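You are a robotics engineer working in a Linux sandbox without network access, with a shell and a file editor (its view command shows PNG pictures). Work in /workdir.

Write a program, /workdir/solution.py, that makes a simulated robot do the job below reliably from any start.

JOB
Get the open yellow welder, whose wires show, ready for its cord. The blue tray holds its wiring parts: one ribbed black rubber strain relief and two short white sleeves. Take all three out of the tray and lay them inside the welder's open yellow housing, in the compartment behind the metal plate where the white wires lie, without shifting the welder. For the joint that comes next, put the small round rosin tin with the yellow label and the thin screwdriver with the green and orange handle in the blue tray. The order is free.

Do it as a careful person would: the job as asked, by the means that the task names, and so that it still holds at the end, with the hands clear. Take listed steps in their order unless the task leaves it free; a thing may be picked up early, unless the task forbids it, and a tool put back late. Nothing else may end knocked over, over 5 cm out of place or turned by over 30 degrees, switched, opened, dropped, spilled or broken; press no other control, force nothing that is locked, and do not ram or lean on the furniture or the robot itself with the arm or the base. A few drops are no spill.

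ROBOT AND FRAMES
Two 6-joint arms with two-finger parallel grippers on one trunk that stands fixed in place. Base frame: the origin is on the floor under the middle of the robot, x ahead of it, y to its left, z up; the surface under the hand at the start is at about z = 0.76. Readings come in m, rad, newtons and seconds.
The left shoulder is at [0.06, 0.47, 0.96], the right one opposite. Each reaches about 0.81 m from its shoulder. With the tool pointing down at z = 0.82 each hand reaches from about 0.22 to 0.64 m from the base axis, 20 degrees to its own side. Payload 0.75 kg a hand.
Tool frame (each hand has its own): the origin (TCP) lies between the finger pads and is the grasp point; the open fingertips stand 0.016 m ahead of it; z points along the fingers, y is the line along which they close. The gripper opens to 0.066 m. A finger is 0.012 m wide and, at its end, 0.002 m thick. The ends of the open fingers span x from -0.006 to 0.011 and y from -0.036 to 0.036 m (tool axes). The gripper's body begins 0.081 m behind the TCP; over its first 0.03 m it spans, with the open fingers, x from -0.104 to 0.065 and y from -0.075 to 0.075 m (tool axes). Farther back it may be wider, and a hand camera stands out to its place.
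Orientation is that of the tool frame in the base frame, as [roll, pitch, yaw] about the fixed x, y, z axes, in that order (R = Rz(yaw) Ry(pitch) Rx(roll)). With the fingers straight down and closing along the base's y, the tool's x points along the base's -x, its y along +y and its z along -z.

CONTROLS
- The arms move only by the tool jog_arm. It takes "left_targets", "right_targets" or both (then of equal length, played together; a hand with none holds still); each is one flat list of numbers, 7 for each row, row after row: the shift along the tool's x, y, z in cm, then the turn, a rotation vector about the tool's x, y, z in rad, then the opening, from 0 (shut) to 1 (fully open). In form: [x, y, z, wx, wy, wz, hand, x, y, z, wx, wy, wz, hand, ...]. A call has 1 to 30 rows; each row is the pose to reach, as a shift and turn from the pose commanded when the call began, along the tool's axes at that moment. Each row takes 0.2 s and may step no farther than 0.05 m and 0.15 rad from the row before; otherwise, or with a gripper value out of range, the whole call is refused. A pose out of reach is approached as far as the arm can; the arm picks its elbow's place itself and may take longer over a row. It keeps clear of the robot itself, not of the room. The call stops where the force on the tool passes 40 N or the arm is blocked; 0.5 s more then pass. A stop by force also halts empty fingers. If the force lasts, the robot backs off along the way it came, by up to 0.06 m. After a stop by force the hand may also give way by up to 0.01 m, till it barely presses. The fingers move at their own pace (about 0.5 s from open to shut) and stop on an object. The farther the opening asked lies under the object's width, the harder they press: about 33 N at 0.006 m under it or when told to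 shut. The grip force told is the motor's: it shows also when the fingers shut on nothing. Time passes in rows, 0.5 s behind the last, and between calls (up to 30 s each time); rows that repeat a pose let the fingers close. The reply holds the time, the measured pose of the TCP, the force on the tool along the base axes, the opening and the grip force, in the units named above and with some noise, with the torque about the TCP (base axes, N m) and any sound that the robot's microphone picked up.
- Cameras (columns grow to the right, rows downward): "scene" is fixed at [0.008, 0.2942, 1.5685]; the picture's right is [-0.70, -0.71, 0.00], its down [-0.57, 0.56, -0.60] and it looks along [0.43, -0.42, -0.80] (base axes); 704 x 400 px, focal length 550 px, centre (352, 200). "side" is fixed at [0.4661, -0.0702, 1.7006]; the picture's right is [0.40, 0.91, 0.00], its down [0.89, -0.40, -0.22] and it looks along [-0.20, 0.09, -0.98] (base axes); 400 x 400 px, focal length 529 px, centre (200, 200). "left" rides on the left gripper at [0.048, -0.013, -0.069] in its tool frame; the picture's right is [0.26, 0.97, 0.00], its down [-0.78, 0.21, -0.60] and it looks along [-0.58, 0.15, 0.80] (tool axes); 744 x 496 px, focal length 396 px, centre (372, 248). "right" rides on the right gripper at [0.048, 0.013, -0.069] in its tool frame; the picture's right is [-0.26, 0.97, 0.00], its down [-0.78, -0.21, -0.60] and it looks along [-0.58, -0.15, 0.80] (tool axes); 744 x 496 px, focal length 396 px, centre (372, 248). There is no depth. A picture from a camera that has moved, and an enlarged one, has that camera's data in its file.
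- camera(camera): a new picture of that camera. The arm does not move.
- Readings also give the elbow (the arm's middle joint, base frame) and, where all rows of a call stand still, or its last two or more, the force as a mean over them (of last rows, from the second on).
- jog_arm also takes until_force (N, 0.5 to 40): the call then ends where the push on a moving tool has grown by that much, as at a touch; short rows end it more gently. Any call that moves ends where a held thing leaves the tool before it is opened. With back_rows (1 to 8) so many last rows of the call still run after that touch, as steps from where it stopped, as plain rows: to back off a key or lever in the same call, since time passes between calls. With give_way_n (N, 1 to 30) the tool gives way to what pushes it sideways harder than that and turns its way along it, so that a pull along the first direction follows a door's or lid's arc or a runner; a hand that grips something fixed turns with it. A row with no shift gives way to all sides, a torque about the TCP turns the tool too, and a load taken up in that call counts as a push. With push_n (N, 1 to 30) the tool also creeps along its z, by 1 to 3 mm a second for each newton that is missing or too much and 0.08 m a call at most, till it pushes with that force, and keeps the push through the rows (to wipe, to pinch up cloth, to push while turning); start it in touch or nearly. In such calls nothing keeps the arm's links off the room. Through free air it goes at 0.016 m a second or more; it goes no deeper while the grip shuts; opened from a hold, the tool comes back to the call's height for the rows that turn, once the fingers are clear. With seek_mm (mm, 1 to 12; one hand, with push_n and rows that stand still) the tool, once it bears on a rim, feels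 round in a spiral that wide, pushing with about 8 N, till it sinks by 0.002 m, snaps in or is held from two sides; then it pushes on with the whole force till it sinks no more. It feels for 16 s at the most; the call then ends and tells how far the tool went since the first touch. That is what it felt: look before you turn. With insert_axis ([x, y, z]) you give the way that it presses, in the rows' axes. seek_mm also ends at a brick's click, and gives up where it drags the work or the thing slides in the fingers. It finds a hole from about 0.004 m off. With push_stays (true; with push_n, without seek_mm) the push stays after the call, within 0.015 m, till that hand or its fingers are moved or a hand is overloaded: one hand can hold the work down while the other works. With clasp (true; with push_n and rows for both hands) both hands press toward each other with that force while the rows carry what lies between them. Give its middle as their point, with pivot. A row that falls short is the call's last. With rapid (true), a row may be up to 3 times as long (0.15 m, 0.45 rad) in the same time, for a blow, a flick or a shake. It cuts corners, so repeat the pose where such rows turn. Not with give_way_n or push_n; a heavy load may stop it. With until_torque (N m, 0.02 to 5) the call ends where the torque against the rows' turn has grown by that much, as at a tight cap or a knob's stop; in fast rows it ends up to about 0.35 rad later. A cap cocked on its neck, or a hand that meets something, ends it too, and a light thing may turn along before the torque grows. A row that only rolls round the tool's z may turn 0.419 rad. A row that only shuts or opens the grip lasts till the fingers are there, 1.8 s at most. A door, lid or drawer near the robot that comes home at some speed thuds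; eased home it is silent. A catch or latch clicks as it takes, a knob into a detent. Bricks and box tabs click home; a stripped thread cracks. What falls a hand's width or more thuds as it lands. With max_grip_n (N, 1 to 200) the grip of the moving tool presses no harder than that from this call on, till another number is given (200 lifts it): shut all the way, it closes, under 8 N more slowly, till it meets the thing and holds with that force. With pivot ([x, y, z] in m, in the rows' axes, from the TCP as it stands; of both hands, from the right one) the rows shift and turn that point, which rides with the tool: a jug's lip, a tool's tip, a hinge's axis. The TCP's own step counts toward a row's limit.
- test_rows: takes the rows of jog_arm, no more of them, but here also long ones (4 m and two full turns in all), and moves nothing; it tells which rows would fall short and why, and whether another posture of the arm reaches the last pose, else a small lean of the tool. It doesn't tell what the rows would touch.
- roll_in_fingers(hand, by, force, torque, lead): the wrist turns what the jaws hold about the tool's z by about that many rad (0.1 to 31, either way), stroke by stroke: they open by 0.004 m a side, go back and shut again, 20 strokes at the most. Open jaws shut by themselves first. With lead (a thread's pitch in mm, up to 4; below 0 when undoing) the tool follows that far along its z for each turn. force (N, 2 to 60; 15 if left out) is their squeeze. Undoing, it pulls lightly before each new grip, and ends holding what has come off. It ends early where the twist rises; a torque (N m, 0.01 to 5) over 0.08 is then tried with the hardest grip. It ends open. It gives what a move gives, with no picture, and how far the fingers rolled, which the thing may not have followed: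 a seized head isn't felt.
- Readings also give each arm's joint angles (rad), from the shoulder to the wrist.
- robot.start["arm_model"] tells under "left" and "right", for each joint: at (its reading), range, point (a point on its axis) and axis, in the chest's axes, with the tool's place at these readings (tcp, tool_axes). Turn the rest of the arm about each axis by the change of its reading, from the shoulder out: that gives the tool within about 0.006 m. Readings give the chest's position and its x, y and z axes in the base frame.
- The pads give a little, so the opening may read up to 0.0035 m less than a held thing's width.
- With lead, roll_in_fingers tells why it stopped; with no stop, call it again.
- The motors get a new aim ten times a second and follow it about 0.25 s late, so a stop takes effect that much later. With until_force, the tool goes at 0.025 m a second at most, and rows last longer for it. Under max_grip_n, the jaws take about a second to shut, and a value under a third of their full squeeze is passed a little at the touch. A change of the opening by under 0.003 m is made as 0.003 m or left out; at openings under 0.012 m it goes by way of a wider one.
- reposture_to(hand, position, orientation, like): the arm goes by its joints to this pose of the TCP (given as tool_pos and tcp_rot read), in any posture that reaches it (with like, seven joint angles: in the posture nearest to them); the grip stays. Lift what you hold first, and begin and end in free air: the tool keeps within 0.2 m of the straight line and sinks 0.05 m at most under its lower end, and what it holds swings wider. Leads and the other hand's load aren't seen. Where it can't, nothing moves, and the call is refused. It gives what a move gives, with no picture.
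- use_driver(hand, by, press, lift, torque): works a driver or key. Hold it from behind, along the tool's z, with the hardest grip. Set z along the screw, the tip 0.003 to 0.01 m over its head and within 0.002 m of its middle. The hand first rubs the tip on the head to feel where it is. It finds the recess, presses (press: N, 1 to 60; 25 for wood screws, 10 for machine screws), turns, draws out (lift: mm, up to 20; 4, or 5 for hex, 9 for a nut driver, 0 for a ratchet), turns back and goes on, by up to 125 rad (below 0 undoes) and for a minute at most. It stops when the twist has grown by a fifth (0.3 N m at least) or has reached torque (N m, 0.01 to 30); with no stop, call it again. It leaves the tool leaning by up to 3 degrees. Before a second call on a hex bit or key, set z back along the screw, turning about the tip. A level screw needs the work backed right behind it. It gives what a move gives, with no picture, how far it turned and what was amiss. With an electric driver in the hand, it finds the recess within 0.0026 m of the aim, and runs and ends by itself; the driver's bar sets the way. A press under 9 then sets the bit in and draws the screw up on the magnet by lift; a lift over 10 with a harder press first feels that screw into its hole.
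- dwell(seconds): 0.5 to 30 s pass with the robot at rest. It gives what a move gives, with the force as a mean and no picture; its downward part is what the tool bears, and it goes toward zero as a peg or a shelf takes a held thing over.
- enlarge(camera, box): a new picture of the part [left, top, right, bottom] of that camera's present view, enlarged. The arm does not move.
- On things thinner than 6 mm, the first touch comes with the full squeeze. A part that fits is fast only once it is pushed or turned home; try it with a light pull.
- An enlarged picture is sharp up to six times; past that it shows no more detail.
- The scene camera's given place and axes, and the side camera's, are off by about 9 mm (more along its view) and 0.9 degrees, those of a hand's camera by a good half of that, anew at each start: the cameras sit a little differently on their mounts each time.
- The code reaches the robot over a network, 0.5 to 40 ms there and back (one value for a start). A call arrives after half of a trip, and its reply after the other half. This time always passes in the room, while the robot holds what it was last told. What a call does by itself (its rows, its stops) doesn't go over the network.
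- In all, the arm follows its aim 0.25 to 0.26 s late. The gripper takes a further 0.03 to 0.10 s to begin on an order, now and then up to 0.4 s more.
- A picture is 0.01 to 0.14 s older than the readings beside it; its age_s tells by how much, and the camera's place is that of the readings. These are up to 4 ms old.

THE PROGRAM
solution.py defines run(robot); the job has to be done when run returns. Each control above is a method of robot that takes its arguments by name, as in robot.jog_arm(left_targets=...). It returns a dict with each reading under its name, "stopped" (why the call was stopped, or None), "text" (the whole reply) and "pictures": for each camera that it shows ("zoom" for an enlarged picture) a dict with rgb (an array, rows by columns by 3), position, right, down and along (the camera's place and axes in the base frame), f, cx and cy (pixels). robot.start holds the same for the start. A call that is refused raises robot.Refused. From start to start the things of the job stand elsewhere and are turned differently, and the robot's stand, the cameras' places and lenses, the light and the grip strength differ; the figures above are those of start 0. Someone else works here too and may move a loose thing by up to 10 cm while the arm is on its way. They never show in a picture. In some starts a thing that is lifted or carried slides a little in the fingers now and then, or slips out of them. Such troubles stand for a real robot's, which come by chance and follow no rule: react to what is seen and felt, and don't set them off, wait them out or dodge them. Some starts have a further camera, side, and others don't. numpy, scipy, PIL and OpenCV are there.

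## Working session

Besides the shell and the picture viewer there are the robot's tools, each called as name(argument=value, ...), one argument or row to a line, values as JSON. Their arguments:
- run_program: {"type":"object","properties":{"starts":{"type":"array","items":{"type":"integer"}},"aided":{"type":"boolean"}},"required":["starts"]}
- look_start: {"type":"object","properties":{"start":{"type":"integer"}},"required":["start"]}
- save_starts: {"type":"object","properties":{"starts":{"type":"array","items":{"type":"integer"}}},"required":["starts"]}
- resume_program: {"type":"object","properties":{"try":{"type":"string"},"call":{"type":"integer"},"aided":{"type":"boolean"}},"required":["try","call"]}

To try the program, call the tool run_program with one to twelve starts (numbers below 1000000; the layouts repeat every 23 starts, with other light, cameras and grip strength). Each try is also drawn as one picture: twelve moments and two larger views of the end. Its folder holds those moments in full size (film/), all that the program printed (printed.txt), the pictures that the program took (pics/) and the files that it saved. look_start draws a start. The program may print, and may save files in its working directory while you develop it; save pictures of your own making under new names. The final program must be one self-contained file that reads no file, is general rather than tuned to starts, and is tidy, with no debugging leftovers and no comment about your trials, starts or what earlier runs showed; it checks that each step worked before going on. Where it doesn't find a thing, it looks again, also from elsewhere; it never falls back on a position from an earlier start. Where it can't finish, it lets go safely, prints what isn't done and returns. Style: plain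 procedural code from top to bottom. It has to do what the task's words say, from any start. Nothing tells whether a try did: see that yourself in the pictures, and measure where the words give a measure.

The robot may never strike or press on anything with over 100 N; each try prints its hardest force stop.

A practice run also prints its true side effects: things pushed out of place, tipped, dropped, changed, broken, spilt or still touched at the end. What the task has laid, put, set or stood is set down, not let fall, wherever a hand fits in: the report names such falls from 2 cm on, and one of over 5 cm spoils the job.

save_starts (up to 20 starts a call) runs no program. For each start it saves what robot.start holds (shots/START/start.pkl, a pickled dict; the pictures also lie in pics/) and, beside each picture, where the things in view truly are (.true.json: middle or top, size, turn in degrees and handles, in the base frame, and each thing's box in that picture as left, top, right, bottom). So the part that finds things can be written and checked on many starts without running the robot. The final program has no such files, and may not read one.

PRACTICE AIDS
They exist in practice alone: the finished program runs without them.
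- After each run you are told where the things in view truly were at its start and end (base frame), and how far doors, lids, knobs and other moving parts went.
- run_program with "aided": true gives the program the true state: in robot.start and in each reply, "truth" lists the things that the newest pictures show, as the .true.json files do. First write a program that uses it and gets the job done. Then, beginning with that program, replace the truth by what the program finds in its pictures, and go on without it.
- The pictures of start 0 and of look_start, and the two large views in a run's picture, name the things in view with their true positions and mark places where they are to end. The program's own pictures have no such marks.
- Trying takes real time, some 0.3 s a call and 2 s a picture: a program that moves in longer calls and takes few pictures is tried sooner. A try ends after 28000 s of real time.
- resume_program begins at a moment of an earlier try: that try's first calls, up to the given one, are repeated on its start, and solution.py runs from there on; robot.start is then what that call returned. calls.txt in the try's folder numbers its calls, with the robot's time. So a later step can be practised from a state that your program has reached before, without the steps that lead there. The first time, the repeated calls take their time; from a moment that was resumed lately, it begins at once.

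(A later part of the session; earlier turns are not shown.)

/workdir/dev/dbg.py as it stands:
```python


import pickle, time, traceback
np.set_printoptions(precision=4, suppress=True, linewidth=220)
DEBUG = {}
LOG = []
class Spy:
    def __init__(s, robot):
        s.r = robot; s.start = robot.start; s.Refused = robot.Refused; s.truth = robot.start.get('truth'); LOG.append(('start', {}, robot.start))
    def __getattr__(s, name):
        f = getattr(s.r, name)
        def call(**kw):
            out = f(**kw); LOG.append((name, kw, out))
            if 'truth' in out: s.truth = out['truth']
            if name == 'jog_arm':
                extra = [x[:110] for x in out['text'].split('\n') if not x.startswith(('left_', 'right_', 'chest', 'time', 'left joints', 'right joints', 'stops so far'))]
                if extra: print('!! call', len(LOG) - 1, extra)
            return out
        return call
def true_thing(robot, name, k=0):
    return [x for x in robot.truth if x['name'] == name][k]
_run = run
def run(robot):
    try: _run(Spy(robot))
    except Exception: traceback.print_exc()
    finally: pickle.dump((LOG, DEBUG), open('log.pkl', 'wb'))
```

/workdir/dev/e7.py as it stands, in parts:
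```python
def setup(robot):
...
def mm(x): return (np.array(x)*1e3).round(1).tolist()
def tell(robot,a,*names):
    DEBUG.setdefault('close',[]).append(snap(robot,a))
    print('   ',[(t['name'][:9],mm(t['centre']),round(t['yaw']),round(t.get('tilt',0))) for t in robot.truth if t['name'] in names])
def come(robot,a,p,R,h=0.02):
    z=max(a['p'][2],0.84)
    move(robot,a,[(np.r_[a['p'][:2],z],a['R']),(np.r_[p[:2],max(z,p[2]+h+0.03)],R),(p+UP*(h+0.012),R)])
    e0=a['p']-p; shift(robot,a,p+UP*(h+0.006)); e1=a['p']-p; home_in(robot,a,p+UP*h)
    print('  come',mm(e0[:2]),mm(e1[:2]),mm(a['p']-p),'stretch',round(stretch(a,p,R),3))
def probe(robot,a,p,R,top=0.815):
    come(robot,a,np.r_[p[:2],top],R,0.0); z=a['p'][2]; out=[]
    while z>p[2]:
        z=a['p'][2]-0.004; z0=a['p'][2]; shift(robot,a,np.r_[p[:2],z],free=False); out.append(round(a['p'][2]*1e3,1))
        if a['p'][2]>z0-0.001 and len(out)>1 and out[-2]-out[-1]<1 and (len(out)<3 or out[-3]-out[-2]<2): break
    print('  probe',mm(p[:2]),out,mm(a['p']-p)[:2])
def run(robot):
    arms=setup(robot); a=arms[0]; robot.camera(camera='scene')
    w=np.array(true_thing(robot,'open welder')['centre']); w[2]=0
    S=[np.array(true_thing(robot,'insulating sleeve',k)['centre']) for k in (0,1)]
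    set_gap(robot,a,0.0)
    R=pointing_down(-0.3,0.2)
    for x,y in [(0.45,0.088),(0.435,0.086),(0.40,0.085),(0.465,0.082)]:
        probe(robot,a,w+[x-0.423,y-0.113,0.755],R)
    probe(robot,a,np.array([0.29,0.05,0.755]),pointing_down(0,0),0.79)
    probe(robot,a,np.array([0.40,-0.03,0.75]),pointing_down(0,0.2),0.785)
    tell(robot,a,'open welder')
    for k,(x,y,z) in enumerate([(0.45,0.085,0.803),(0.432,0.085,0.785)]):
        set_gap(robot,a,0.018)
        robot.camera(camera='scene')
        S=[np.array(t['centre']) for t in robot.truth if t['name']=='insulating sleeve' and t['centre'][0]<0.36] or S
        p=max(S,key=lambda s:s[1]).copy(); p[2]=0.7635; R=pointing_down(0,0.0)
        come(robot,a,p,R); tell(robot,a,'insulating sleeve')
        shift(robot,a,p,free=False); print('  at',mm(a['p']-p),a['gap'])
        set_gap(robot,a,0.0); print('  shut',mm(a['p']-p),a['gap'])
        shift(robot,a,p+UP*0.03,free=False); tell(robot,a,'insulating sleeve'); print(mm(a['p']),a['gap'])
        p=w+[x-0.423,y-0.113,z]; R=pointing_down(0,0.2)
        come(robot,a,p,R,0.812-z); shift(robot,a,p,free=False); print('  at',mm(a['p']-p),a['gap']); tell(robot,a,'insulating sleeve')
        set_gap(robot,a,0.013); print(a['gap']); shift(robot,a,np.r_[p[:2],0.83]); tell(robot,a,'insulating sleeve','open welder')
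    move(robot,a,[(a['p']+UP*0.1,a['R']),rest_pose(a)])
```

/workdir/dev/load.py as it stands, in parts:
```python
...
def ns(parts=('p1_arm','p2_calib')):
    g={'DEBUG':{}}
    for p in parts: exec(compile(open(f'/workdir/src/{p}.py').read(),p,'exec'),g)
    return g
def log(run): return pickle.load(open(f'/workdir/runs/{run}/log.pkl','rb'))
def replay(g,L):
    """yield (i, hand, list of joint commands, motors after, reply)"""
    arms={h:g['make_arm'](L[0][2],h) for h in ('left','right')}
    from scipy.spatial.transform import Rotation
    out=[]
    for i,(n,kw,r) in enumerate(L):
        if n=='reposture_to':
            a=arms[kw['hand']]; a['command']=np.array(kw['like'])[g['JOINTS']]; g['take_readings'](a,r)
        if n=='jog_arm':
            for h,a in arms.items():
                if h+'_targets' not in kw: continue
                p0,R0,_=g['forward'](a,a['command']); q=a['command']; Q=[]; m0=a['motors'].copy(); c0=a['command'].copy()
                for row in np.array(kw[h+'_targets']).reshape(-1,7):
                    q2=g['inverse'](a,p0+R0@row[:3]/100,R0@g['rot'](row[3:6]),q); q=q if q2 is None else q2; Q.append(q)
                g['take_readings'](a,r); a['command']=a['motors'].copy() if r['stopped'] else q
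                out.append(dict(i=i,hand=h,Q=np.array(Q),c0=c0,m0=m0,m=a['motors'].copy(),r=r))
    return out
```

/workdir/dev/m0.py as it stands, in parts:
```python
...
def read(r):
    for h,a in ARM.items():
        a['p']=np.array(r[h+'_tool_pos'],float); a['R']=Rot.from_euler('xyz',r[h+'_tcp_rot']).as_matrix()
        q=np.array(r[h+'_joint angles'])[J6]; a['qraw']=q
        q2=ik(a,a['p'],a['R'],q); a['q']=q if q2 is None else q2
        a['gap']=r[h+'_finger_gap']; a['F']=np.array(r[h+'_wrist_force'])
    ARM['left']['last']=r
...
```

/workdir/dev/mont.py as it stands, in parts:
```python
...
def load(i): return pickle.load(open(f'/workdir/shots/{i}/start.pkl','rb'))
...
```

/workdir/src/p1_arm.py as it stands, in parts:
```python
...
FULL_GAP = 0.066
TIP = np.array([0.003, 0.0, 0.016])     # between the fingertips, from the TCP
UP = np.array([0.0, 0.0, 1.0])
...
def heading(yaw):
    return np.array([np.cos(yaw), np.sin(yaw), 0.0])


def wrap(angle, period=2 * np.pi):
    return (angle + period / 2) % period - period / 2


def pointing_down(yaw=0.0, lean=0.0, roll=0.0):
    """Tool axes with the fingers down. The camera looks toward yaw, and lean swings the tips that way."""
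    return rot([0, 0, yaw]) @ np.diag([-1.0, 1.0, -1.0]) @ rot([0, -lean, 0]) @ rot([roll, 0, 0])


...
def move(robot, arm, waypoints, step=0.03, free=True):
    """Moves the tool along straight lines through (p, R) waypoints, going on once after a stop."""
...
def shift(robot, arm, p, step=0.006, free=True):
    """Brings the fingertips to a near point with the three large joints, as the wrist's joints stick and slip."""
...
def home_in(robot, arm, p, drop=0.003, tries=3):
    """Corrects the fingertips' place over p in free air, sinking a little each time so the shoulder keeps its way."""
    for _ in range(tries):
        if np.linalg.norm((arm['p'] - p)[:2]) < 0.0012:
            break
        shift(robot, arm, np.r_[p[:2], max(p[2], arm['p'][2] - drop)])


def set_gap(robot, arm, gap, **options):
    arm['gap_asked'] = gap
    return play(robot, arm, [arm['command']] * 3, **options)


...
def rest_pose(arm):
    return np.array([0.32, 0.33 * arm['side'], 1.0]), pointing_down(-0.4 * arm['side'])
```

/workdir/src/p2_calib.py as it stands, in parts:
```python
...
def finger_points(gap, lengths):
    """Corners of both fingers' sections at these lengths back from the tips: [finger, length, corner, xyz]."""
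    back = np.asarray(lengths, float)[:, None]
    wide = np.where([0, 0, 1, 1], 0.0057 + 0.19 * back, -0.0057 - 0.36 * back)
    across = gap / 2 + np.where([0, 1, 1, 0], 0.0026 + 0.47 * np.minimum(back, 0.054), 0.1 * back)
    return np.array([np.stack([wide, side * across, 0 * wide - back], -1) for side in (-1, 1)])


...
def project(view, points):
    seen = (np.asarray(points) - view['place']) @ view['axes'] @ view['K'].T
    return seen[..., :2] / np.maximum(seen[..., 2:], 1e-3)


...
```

```bash
cd /workdir && head -8 runs/010_start2/printed.txt | sed 's/np.float64(\([0-9.]*\))/\1/g'; ls runs/010_start2/pics | tail -24
```

```text
True 16 [ 43.  69. 152.  82. 158.  90. 135.  58.  47.  56. 133.  59. 102.  73. 116.  96.] -2.8
  come [-0.4, 4.7] [-0.4, -1.0] [-0.4, -1.0, 5.2] stretch 0.851
  probe [450.0, 88.0] [817.4, 813.7, 810.4, 808.1, 804.6, 801.4, 798.4, 798.3, 798.3] [0.8, -0.3]
  come [-1.1, 0.8] [-1.4, 0.2] [-0.2, 0.1, 2.4] stretch 0.837
  probe [435.0, 86.0] [813.3, 809.1, 805.0, 800.5, 796.7, 792.7, 787.5, 783.6, 778.4, 775.0, 774.9, 774.8] [1.1, -0.9]
  come [-1.4, -1.7] [-0.3, -0.5] [-0.3, -0.5, 6.6] stretch 0.801
  probe [400.0, 85.0] [817.0, 813.0, 809.2, 805.4, 802.0, 798.5, 795.0, 791.7, 788.1, 784.5, 781.0, 777.4, 776.6, 776.5] [0.3, -1.3]
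  come [-0.0, 2.6] [-0.7, 0.8] [-0.7, 0.8, 4.6] stretch 0.875
047_scene.json
047_scene.png
135_left.json
135_left.png
137_scene.json
137_scene.png
140_left.json
140_left.png
145_left.json
145_left.png
149_left.json
149_left.png
153_left.json
153_left.png
155_scene.json
155_scene.png
159_left.json
159_left.png
164_left.json
164_left.png
169_left.json
169_left.png
173_left.json
173_left.png
```

View /workdir/runs/010_start2/film.png

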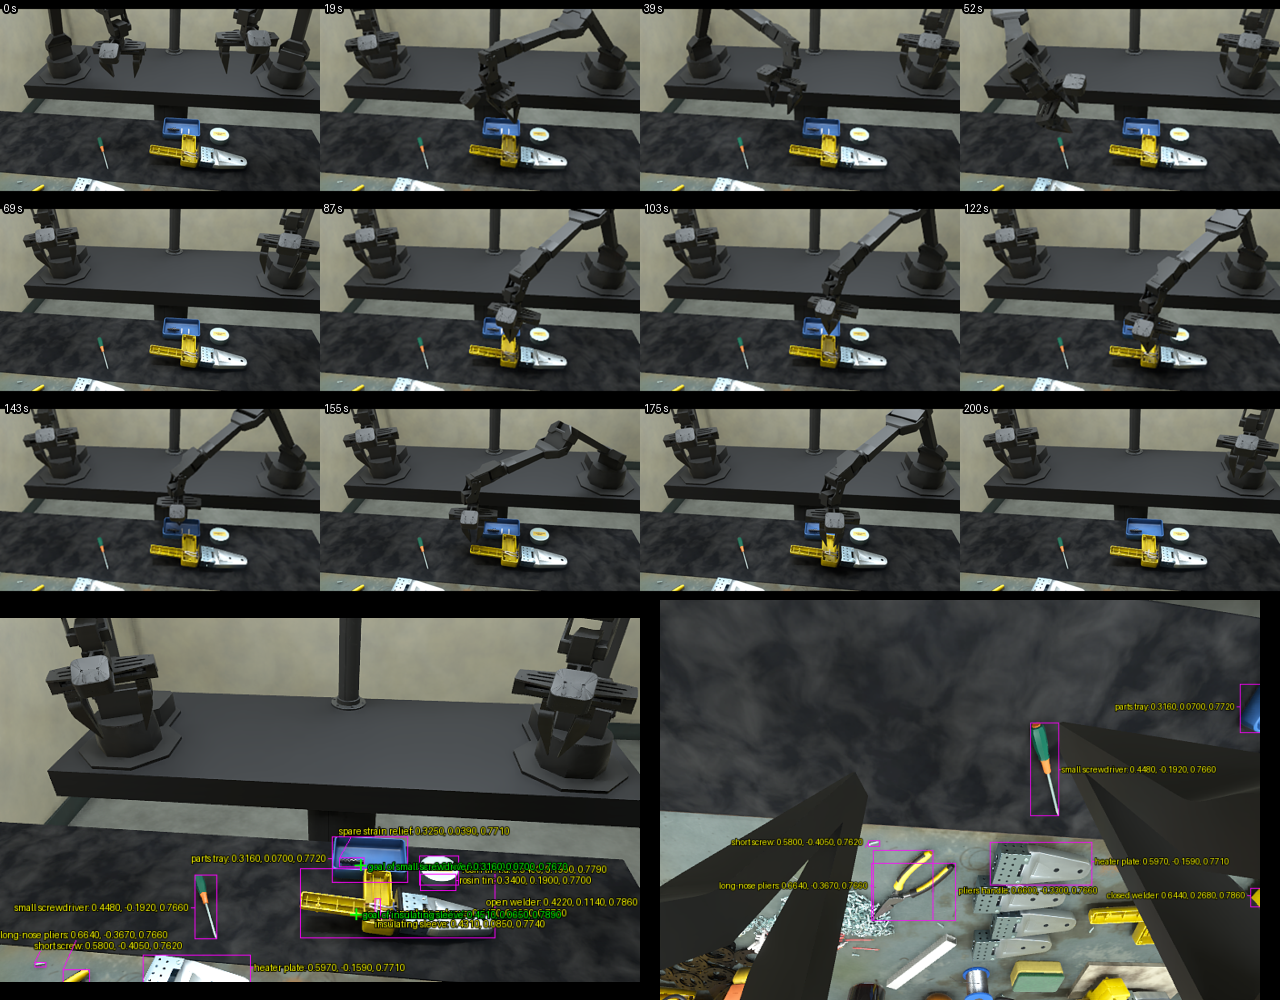

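```bash
cd /workdir && ls runs/010_start2/film start0/pics pics | head -50; python3 - <<'EOF'
import json,glob
for f in sorted(glob.glob('shots/2/pics/*scene*.true.json'))+sorted(glob.glob('start0/pics/*scene*.json')):
    d=json.load(open(f)); print(f, str(d)[:1500])
EOF
```

```text
pics:

runs/010_start2/film:
00_0s.png
01_19s.png
02_39s.png
03_52s.png
04_69s.png
05_87s.png
06_103s.png
07_122s.png
08_143s.png
09_155s.png
10_175s.png
11_200s.png

start0/pics:
000_left.json
000_left.png
000_right.json
000_right.png
000_scene.json
000_scene.png
000_side.json
000_side.png
shots/2/pics/000_scene.true.json {'time_s': 0.0, 'things': [{'name': 'spare strain relief', 'centre': [0.32, 0.03, 0.772], 'size': [0.044, 0.014, 0.016], 'yaw': -90.0, 'tilt': 0, 'foot_top_z': [0.764, 0.78], 'box': [368, 260, 395, 270]}, {'name': 'open welder', 'centre': [0.423, 0.113, 0.786], 'size': [0.301, 0.121, 0.052], 'yaw': -90.0, 'tilt': 7, 'foot_top_z': [0.742, 0.829], 'box': [329, 275, 544, 352]}, {'name': 'insulating sleeve', 'centre': [0.32, 0.06, 0.766], 'size': [0.025, 0.005, 0.005], 'yaw': 0.0, 'tilt': 0, 'foot_top_z': [0.764, 0.769], 'box': [398, 262, 401, 275]}, {'name': 'insulating sleeve', 'centre': [0.32, 0.085, 0.766], 'size': [0.025, 0.005, 0.005], 'yaw': 0.0, 'tilt': 0, 'foot_top_z': [0.764, 0.769], 'box': [414, 263, 417, 276]}, {'name': 'rosin tin', 'centre': [0.34, 0.19, 0.77], 'size': [0.06, 0.06, 0.02], 'yaw': -90.0, 'tilt': 0, 'foot_top_z': [0.76, 0.78], 'box': [462, 281, 501, 299]}, {'name': 'parts tray', 'centre': [0.315, 0.059, 0.772], 'size': [0.13, 0.09, 0.025], 'yaw': -90.0, 'tilt': 0, 'foot_top_z': [0.76, 0.785], 'box': [358, 239, 440, 289]}, {'name': 'small screwdriver', 'centre': [0.448, -0.192, 0.766], 'size': [0.139, 0.016, 0.016], 'yaw': 28.0, 'tilt': 2, 'foot_top_z':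 [0.755, 0.776], 'box': [214, 282, 238, 352]}, {'name': 'rosin tin lid', 'centre': [0.34, 0.19, 0.779], 'size': [0.066, 0.065, 0.008], 'yaw': -90.0, 'tilt': 0, 'foot_top_z': [0.775, 0.783], 'box': [461, 261, 504, 293]}, {'name': 'heater plate', 'centre': [0.597, -0.159, 0.771], 'size': [0.144, 0.066, 0.024
start0/pics/000_scene.json {'position': [0.008, 0.2942, 1.5685], 'right': [-0.7001, -0.7141, 0.0], 'down': [-0.5736, 0.5624, -0.5955], 'along': [0.4252, -0.4169, -0.8033], 'f': 549.5, 'cx': 352.0, 'cy': 200.0, 'age_s': 0.046}
```

```bash
cd /workdir && cat > dev/t3.py <<'EOF'
import sys; sys.path.insert(0,'dev')
from load import *
globals().update(ns())
L,D=log('010_start2'); tiles=[]
cams=[r for n,kw,r in L if n=='camera' and kw['camera']=='left'][-9:]
for k in (1,2,5,6):
    v=D['close'][k]; T=cams[k]['truth']; im=v['rgb'].copy()
    c=project(v,v['p']).round().astype(int)+[0,-30]; h=70; Z=3
    t=cv2.resize(im[c[1]-h:c[1]+h,c[0]-h:c[0]+h],None,fx=Z,fy=Z,interpolation=cv2.INTER_CUBIC); t=(255*(t/255)**0.7).astype(np.uint8)
    def dot(P,col):
        for w in project(v,np.array(P).reshape(-1,3)): cv2.circle(t,tuple(((w-c+h+0.5)*Z).round().astype(int).tolist()),2,col,-1)
    for s in T:
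        if s['name']=='insulating sleeve': dot([np.array(s['centre'])+d*heading(np.radians(s['yaw'])) for d in (-0.0125,0,0.0125)],(255,0,0))
    dot(v['p']+finger_points(v['gap'],[0.0]).reshape(-1,3)@v['R'].T,(0,255,0))
    tiles.append(t)
f=cv2.imread('runs/010_start2/film.png')[...,::-1][820:960,280:700]
f=cv2.resize(f,None,fx=2,fy=2,interpolation=cv2.INTER_CUBIC)
cv2.imwrite('view/a.png',np.vstack([np.hstack(tiles[:2]),np.hstack(tiles[2:]),f])[...,::-1])
EOF
python3 dev/t3.py
```

```text
(no output)
```

View /workdir/view/a.png

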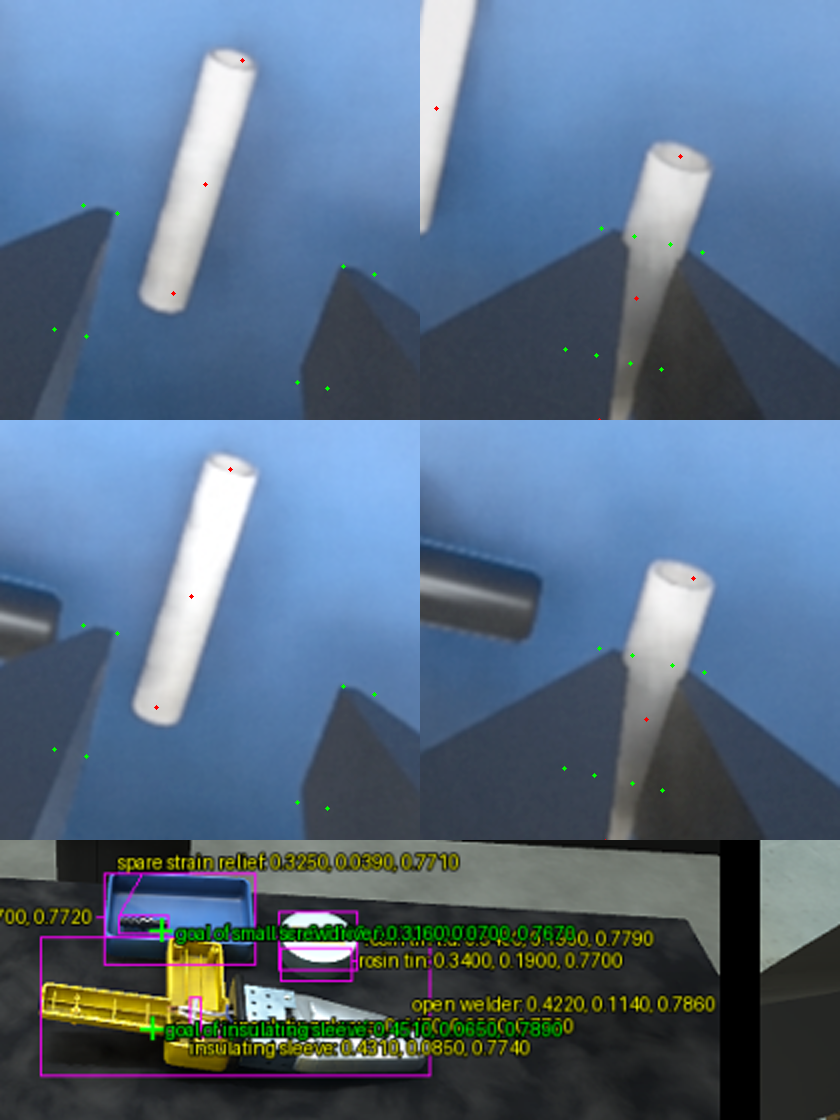

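```bash
cd /workdir && sed -i 's/TIP = np.array(\[0.003, 0.0, 0.016\])/TIP = np.array([0.003, 0.0, 0.018])/' src/p1_arm.py && python3 - <<'EOF'
s=open('dev/e7.py').read()
s=s[:s.index('def run(robot)')]
s=s.replace("out.append(round(a['p'][2]*1e3,1))","out.append(float(round(a['p'][2]*1e3,1)))").replace("mm(p[:2]),out,","mm(p[:2]),out[-4:],")
open('dev/base.py','w').write(s)
EOF
cat > dev/e8.py <<'EOF'
def run(robot):
    arms=setup(robot); a=arms[0]; robot.camera(camera='scene')
    tin=np.array(true_thing(robot,'rosin tin')['centre']); tray=np.array(true_thing(robot,'parts tray')['centre']); N=('rosin tin','rosin tin lid','parts tray')
    set_gap(robot,a,0.01); probe(robot,a,np.array([0.33,0.28,0.75]),pointing_down(0,0),0.775)
    set_gap(robot,a,0.066); R=pointing_down(0,0.1)
    p=np.r_[tin[:2],0.763]; b=p-[0.022,0,0]
    come(robot,a,b,R,0.027); tell(robot,a,*N)
    shift(robot,a,b); print(mm(a['p']-b),a['gap']); shift(robot,a,p,0.004,free=False); print(mm(a['p']-p),a['gap']); tell(robot,a,*N)
    set_gap(robot,a,0.0); print('shut',a['gap'],mm(a['p']-p)); tell(robot,a,*N)
    shift(robot,a,p+UP*0.008,free=False); print(a['gap'],mm(a['p']-p)); tell(robot,a,*N)
    shift(robot,a,p+UP*0.04,free=False); print(a['gap'],mm(a['p']-p)); tell(robot,a,*N)
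    shift(robot,a,p+UP*0.01); shift(robot,a,p-UP*0.001,free=False);  print(a['gap'],mm(a['p']-p)); tell(robot,a,*N)
    set_gap(robot,a,0.066); print('open',a['gap']); tell(robot,a,*N)
    shift(robot,a,p+UP*0.035,0.004,free=False); print(a['gap'],mm(a['p']-p)); tell(robot,a,*N)
    tin=np.array(true_thing(robot,'rosin tin')['centre']); p=np.r_[tin[:2],0.763]
    shift(robot,a,p+UP*0.03); home_in(robot,a,p+UP*0.025); shift(robot,a,p+UP*0.012,0.003,free=False); print('straight down',a['gap'],mm(a['p']-p)); tell(robot,a,*N)
    set_gap(robot,a,0.0); print('shut',a['gap'],mm(a['p']-p)); tell(robot,a,*N)
    set_gap(robot,a,0.066)
    move(robot,a,[(a['p']+UP*0.1,a['R']),rest_pose(a)])
    a=arms[1]; robot.camera(camera='scene'); s=true_thing(robot,'small screwdriver'); yaw=np.radians(s['yaw']); N=('small screwdriver',)
    p=np.array(s['centre'])-0.025*heading(yaw); p[2]=0.7615; R=pointing_down(wrap(yaw,np.pi),0); set_gap(robot,a,0.032)
    come(robot,a,p,R,0.025); tell(robot,a,*N); shift(robot,a,p); set_gap(robot,a,0); print(a['gap'],mm(a['p']-p)); tell(robot,a,*N)
    shift(robot,a,p+UP*0.035,free=False); print(a['gap'],mm(a['p']-p)); tell(robot,a,*N)
    shift(robot,a,p,free=False); set_gap(robot,a,0.025); shift(robot,a,p+UP*0.04); tell(robot,a,*N)
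    move(robot,a,[(a['p']+UP*0.1,a['R']),rest_pose(a)])
EOF
cat src/p1_arm.py src/p2_calib.py dev/base.py dev/e8.py dev/dbg.py > solution.py
```

```text
(no output)
```

run_program(
  starts=[2],
  aided=true,
)

```text
start 2: the program ran to its end; ended at 137 s after 92 calls; force stops 1, the hardest at 63 N; side effects: none; picture: runs/011_start2/film.png
truly, at the start (base frame, m): spare strain relief middle [0.32, 0.03, 0.772], turned -90.0 degrees; open welder middle [0.423, 0.113, 0.786], turned -90.0 degrees; insulating sleeve middle [0.32, 0.06, 0.766], turned 0.0 degrees; insulating sleeve middle [0.32, 0.085, 0.766], turned 0.0 degrees; rosin tin middle [0.34, 0.19, 0.77], turned -90.0 degrees; parts tray middle [0.315, 0.059, 0.772], turned -90.0 degrees; small screwdriver middle [0.448, -0.192, 0.766], turned 28.0 degrees; rosin tin lid middle [0.34, 0.19, 0.779], turned -90.0 degrees; heater plate middle [0.597, -0.159, 0.771], turned -92.0 degrees; short screw middle [0.585, 0.16, 0.762], turned 20.0 degrees; housing cover middle [0.648, 0.194, 0.808], turned -86.0 degrees; heater plate middle [0.666, -0.177, 0.771], turned -91.0 degrees; closed welder middle [0.644, 0.268, 0.786], turned -86.0 degrees; short screw middle [0.61, 0.44, 0.762], turned 160.0 degrees; short screw middle [0.58, -0.405, 0.762], turned -70.0 degrees
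truly, at the end (base frame, m): spare strain relief middle [0.32, 0.03, 0.772], turned -90.0 degrees; open welder middle [0.423, 0.113, 0.786], turned -90.0 degrees; insulating sleeve middle [0.32, 0.06, 0.766], turned 0.0 degrees; insulating sleeve middle [0.32, 0.085, 0.766], turned 0.0 degrees; rosin tin middle [0.342, 0.184, 0.77], turned -92.0 degrees; parts tray middle [0.315, 0.059, 0.772], turned -90.0 degrees; small screwdriver middle [0.447, -0.196, 0.765], turned 28.0 degrees; rosin tin lid middle [0.342, 0.184, 0.779], turned -92.0 degrees; short screw middle [0.58, -0.405, 0.762], turned -70.0 degrees; long-nose pliers middle [0.664, -0.367, 0.766], turned -35.0 degrees; heater plate middle [0.597, -0.159, 0.771], turned -92.0 degrees; short screw middle [0.585, 0.16, 0.762], turned 20.0 degrees; pliers handle middle [0.66, -0.33, 0.766], turned to 0.0 degrees (shut 0.0, open 28.0); heater plate middle [0.666, -0.177, 0.771], turned -91.0 degrees
truly, parts that move: pliers handle turns from 0 (shut) to 28 (open) degrees: 0 at the start, 0 to 0 on the way, 0 at the end
True 16 [ 51.  77. 123. 104. 121.  92. 129.  53.  29.  42. 117.  73.  87.  72. 109.  80.] -3.8
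  come [-3.3, 1.2] [-0.1, 0.7] [-0.1, 0.7, 6.6] stretch 0.552
  probe [330.0, 280.0] [766.6, 762.7, 761.6, 761.7] [-0.7, -0.0]
!! call 48 ['stopped in row 1 (left hand): the force on the tool passed its limit at 63 N (the readings are from after the ']
  come [0.6, -4.3] [0.2, 0.2] [0.2, 0.2, 31.0] stretch 0.609
    [('rosin tin', [340.0, 190.0, 770.0], -90, 0), ('parts tra', [315.0, 59.0, 772.0], -90, 0), ('rosin tin', [340.0, 190.0, 779.0], -90, 0)]
[3.2, -2.4, 0.2] 0.0658
[0.8, -1.5, -0.1] 0.0661
    [('rosin tin', [341.0, 188.0, 770.0], -92, 0), ('parts tra', [315.0, 59.0, 772.0], -90, 0), ('rosin tin', [341.0, 188.0, 779.0], -92, 0)]
shut 0.0618 [2.4, -1.3, 0.1]
    [('rosin tin', [343.0, 188.0, 770.0], -92, 0), ('parts tra', [315.0, 59.0, 772.0], -90, 0), ('rosin tin', [343.0, 188.0, 779.0], -92, 0)]
0.0618 [1.5, -1.1, 9.2]
    [('rosin tin', [342.0, 189.0, 779.0], -92, 1), ('parts tra', [315.0, 59.0, 772.0], -90, 0), ('rosin tin', [342.0, 189.0, 788.0], -92, 1)]
0.0618 [0.2, -0.8, 40.8]
    [('rosin tin', [340.0, 189.0, 811.0], -92, 5), ('parts tra', [315.0, 59.0, 772.0], -90, 0), ('rosin tin', [340.0, 190.0, 820.0], -92, 5)]
0.0618 [0.7, -2.7, 0.4]
    [('rosin tin', [341.0, 187.0, 770.0], -91, 1), ('parts tra', [315.0, 59.0, 772.0], -90, 0), ('rosin tin', [341.0, 187.0, 779.0], -91, 1)]
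open 0.0661
    [('rosin tin', [341.0, 187.0, 770.0], -91, 0), ('parts tra', [315.0, 59.0, 772.0], -90, 0), ('rosin tin', [341.0, 187.0, 779.0], -91, 0)]
0.0661 [1.5, -0.4, 37.8]
    [('rosin tin', [341.0, 187.0, 770.0], -91, 0), ('parts tra', [315.0, 59.0, 772.0], -90, 0), ('rosin tin', [341.0, 187.0, 779.0], -91, 0)]
straight down 0.0661 [1.1, -2.8, 12.7]
    [('rosin tin', [342.0, 185.0, 770.0], -92, 0), ('parts tra', [315.0, 59.0, 772.0], -90, 0), ('rosin tin', [342.0, 185.0, 779.0], -92, 0)]
shut 0.0638 [1.4, -3.1, 12.7]
    [('rosin tin', [342.0, 184.0, 770.0], -92, 0), ('parts tra', [315.0, 59.0, 772.0], -90, 0), ('rosin tin', [342.0, 184.0, 779.0], -92, 0)]
  come [-3.0, 1.9] [-1.2, -0.1] [-1.0, 0.1, 25.2] stretch 0.753
    [('small scr', [448.0, -192.0, 766.0], 28, 2)]
0.0119 [0.4, -2.6, 0.1]
    [('small scr', [450.0, -196.0, 766.0], 26, 4)]
0.0119 [-3.1, -2.5, 30.5]
    [('small scr', [447.0, -196.0, 797.0], 27, 3)]
    [('small scr', [447.0, -196.0, 765.0], 28, 23)]
```

```bash
cd /workdir && python3 - <<'EOF'
s=open('dev/load.py').read()
s=s.replace("q2=g['inverse'](a,p0+R0@row[:3]/100,R0@g['rot'](row[3:6]),q)","R1=R0@g['rot'](row[3:6]); q2=g['inverse'](a,p0+R0@(row[:3]/100-g['TIP'])+R1@g['TIP'],R1,q)")
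s+='''
def table(run,lo,hi):
    g=ns(); L,D=log(run)
    for e in replay(g,L):
        if lo<=e['i']<=hi:
            h=e['hand']; print(e['i'],h[0],len(e['Q']),'dcmd',((e['Q'][-1]-e['c0'])*1e3).round().astype(int),'dmot',((e['m']-e['m0'])*1e3).round().astype(int),'lag',((e['Q'][-1]-e['m'])*1e3).round().astype(int), 'F',e['r'][h+'_wrist_force'], round(e['m'][2],2), e['r'][h+'_finger_gap'])
'''
open('dev/load.py','w').write(s)
EOF
python3 - <<'EOF'
import sys; sys.path.insert(0,'/workdir/dev')
from load import *
table('011_start2',38,66); table('011_start2',82,100)
L,D=log('011_start2'); print(L[48][2]['text'][:400],L[48][2]['text'][-500:])
EOF
```

```text
38 l 3 dcmd [0 0 0 0 0 0] dmot [-1 -3  3  0  4  9] lag [ -3 -25   4   0  -7  -5] F [11.5, -7.7, 5.2] 1.92 0.0096
39 l 17 dcmd [ 118  509  249   -5 -711  452] dmot [ 117  481  253  -10 -712  456] lag [-2  3  0  4 -5 -8] F [2.6, -1.3, 6.6] 2.17 0.0096
40 l 5 dcmd [ -5  32 -37  -1  12   5] dmot [ -7  31 -20   6   3  -6] lag [  0   4 -17  -3   4   3] F [-10.0, 6.7, 3.2] 2.15 0.0096
41 l 2 dcmd [ 3 16 -8  6  3 -6] dmot [ 2 16 -9 -1  2  1] lag [  1   4 -15   4   5  -4] F [-10.2, 7.8, 2.8] 2.14 0.0096
42 l 2 dcmd [ 0 15 -7 -1  1  1] dmot [ 0 15 -8 -1  4 -1] lag [  1   3 -13   4   3  -2] F [-9.8, 8.4, 2.5] 2.13 0.0096
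43 l 2 dcmd [ 0 15 -8 -1  4 -1] dmot [ 2 16 -6  0  0  1] lag [  0   3 -15   3   7  -4] F [-9.8, 8.5, 3.6] 2.13 0.0096
44 l 2 dcmd [-4 16 -6  0 -1  1] dmot [-1 15 -9  2  5 -3] lag [ -3   3 -13   1   1   0] F [-9.4, 6.5, 4.7] 2.12 0.0096
45 l 2 dcmd [-1 16 -9  2  5 -3] dmot [ 0 14 -5 -1  1  3] lag [ -4   4 -17   4   5  -5] F [-9.2, 6.3, 3.4] 2.11 0.0096
46 l 2 dcmd [ 1 15 -7 -1  1  3] dmot [ 0  8 -9  1 10 -1] lag [ -3  11 -15   2  -5  -2] F [-16.0, 9.7, 14.5] 2.1 0.009
47 l 2 dcmd [ 0  8 -9  1 10 -1] dmot [ 0  5 -9  1 14 -1] lag [ -4  14 -15   2  -8  -2] F [-17.4, 9.9, 17.7] 2.09 0.0087
48 l 3 dcmd [0 0 0 0 0 0] dmot [-23  -5   3 -19  29 -10] lag [ 20  19 -17  22 -37   8] F [0.9, 0.0, 0.6] 2.1 0.0226
49 l 12 dcmd [280 -50 -80 -96 -48 343] dmot [ 288  -64  -85 -104  -49  359] lag [ -8  14   5   9   1 -17] F [3.1, -1.2, 6.9] 2.01 0.0661
50 l 3 dcmd [-10  17   1   1   1   5] dmot [-7 23  1 -1 -2  3] lag [-11   8   6  10   4 -14] F [-1.7, -0.1, 4.7] 2.01 0.0661
52 l 9 dcmd [  1 109 -63  -1  -1   2] dmot [ -2 110 -53   0  -4   1] lag [ -8   7  -4   9   7 -13] F [-9.2, 11.4, 4.8] 1.96 0.0658
53 l 6 dcmd [-43  20 -38   0  -4   1] dmot [-41  21 -39   6  -1  -1] lag [-10   6  -3   4   3 -10] F [-9.7, 7.8, 6.1] 1.92 0.0661
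55 l 3 dcmd [0 0 0 0 0 0] dmot [-4  2 -5  3  2 -4] lag [-6  4  2  2  1 -6] F [-10.6, 11.0, 3.5] 1.92 0.0618
57 l 5 dcmd [  1 -68  27   8   1  -5] dmot [  2 -32  17  -1  -1   7] lag [ -7 -32  12  11   3 -18] F [11.1, -11.3, -8.8] 1.93 0.0618
59 l 7 dcmd [   1 -106   44   -1   -2    7] dmot [   1 -105   45    2    0    0] lag [ -7 -32  11   7   1 -12] F [11.1, -10.9, -5.5] 1.98 0.0618
61 l 9 dcmd [ -1 141 -57   2   2   0] dmot [ -1 102 -40   3  -9   2] lag [ -7   7  -7   7  12 -14] F [-8.8, 9.7, 2.9] 1.94 0.0618
62 l 3 dcmd [ -1  32 -10   2  -9   2] dmot [  1  29 -12   3  -4   1] lag [ -9  10  -5   6   7 -13] F [-9.8, 9.8, 5.0] 1.93 0.0618
64 l 3 dcmd [0 0 0 0 0 0] dmot [ 0  3 -3  1  2 -1] lag [ -9   7  -2   5   5 -12] F [-8.1, 10.0, 4.6] 1.92 0.0661
66 l 12 dcmd [  -4 -162   68    5   -4    0] dmot [  -6 -127   57    1   -2   -2] lag [ -7 -27   9   9   3 -10] F [10.9, -10.6, -7.2] 1.98 0.0661
83 r 6 dcmd [ -2  76 -36   0   3   0] dmot [ -6  72 -33   3   7  -8] lag [  0 -18  -7  -2  -1   7] F [-12.0, -9.5, 4.7] 1.56 0.0319
84 r 3 dcmd [0 0 0 0 0 0] dmot [-3  4 -8  1  4 -4] lag [  3 -23   2  -3  -4  10] F [-14.3, -10.6, 4.0] 1.55 0.0119
86 r 9 dcmd [   4 -127   50    4   10  -12] dmot [  3 -88  41   4  13  -6] lag [  3 -62  11  -3  -7   5] F [14.3, 11.1, -6.9] 1.59 0.0119
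88 r 9 dcmd [  0 138 -70   4  14  -6] dmot [  1  92 -49   3   8  -6] lag [  2 -15 -10  -2  -1   5] F [-12.8, -9.8, 4.4] 1.54 0.0119
89 r 3 dcmd [0 0 0 0 0 0] dmot [ 1  0 -1 -2  1  4] lag [  1 -16 -10   0  -2   1] F [-12.2, -9.5, 4.8] 1.54 0.0249
90 r 10 dcmd [  -2 -143   60    1    8   -2] dmot [ -2 -97  38   2  12  -3] lag [  1 -62  12  -1  -6   2] F [14.9, 12.2, -5.5] 1.58 0.0249
92 r 14 dcmd [-134 -755  331  -18  389  -32] dmot [-127 -769  336  -22  376  -29] lag [ -6 -48   7   2   7   0] F [12.3, 7.5, 2.6] 1.91 0.0249
time: 83.0
left_tool_pos: [0.3345, 0.2924, 0.7784]
left_tcp_rot: [3.066, -0.099, 3.086]
left_wrist_force: [0.9, 0.0, 0.6]
left_mean force: [-17.35, 12.63, 20.02]
left_torque: [0.18, 0.17, -0.07]
left_finger_gap: 0.0226
left_grasp_force: 0.1
left_joint angles: [0.583, 0.391, 0.0, 2.098, -0.021, 0.778, 0.541]
left_elbow: [0.201, 0.3769, 1.2151]
right_tool_pos: [0.3226, -0.3304, 1.0232]
right_tcp_rot asp_force: 0.0
right_joint angles: [0.489, -0.204, 0.0, 1.918, 0.0, 1.412, 0.089]
right_elbow: [0.0579, -0.4709, 1.266]
left joints allow a turn about the tool's z of: [3.491, -2.443]
chest position: [-0.0, -0.0, 0.96]
chest axes: [[1.0, -0.0001, -0.0002], [0.0001, 1.0, 0.0001], [0.0002, -0.0001, 1.0]]
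stops so far: 1, the hardest at 63 N
stopped in row 1 (left hand): the force on the tool passed its limit at 63 N (the readings are from after the stop); the commanded pose is now the measured one
```

```bash
cd /workdir && cat > dev/t4.py <<'EOF'
import sys,json; sys.path.insert(0,'dev')
from load import *
globals().update(ns())
import glob
rows=[]
for s in range(0,40):
    for h in ('left','right'):
        im=cv2.imread(f'shots/{s}/pics/000_{h}.png')[...,::-1]
        f=im[330:470,20:130].reshape(-1,3) 
        rows.append(cv2.resize(im,(186,124),interpolation=cv2.INTER_AREA)) if h=='left' else None
cv2.imwrite('view/a.png',np.vstack([np.hstack(rows[i*6:i*6+6]) for i in range(6)])[...,::-1])
EOF
python3 dev/t4.py
```

```text
(no output)
```

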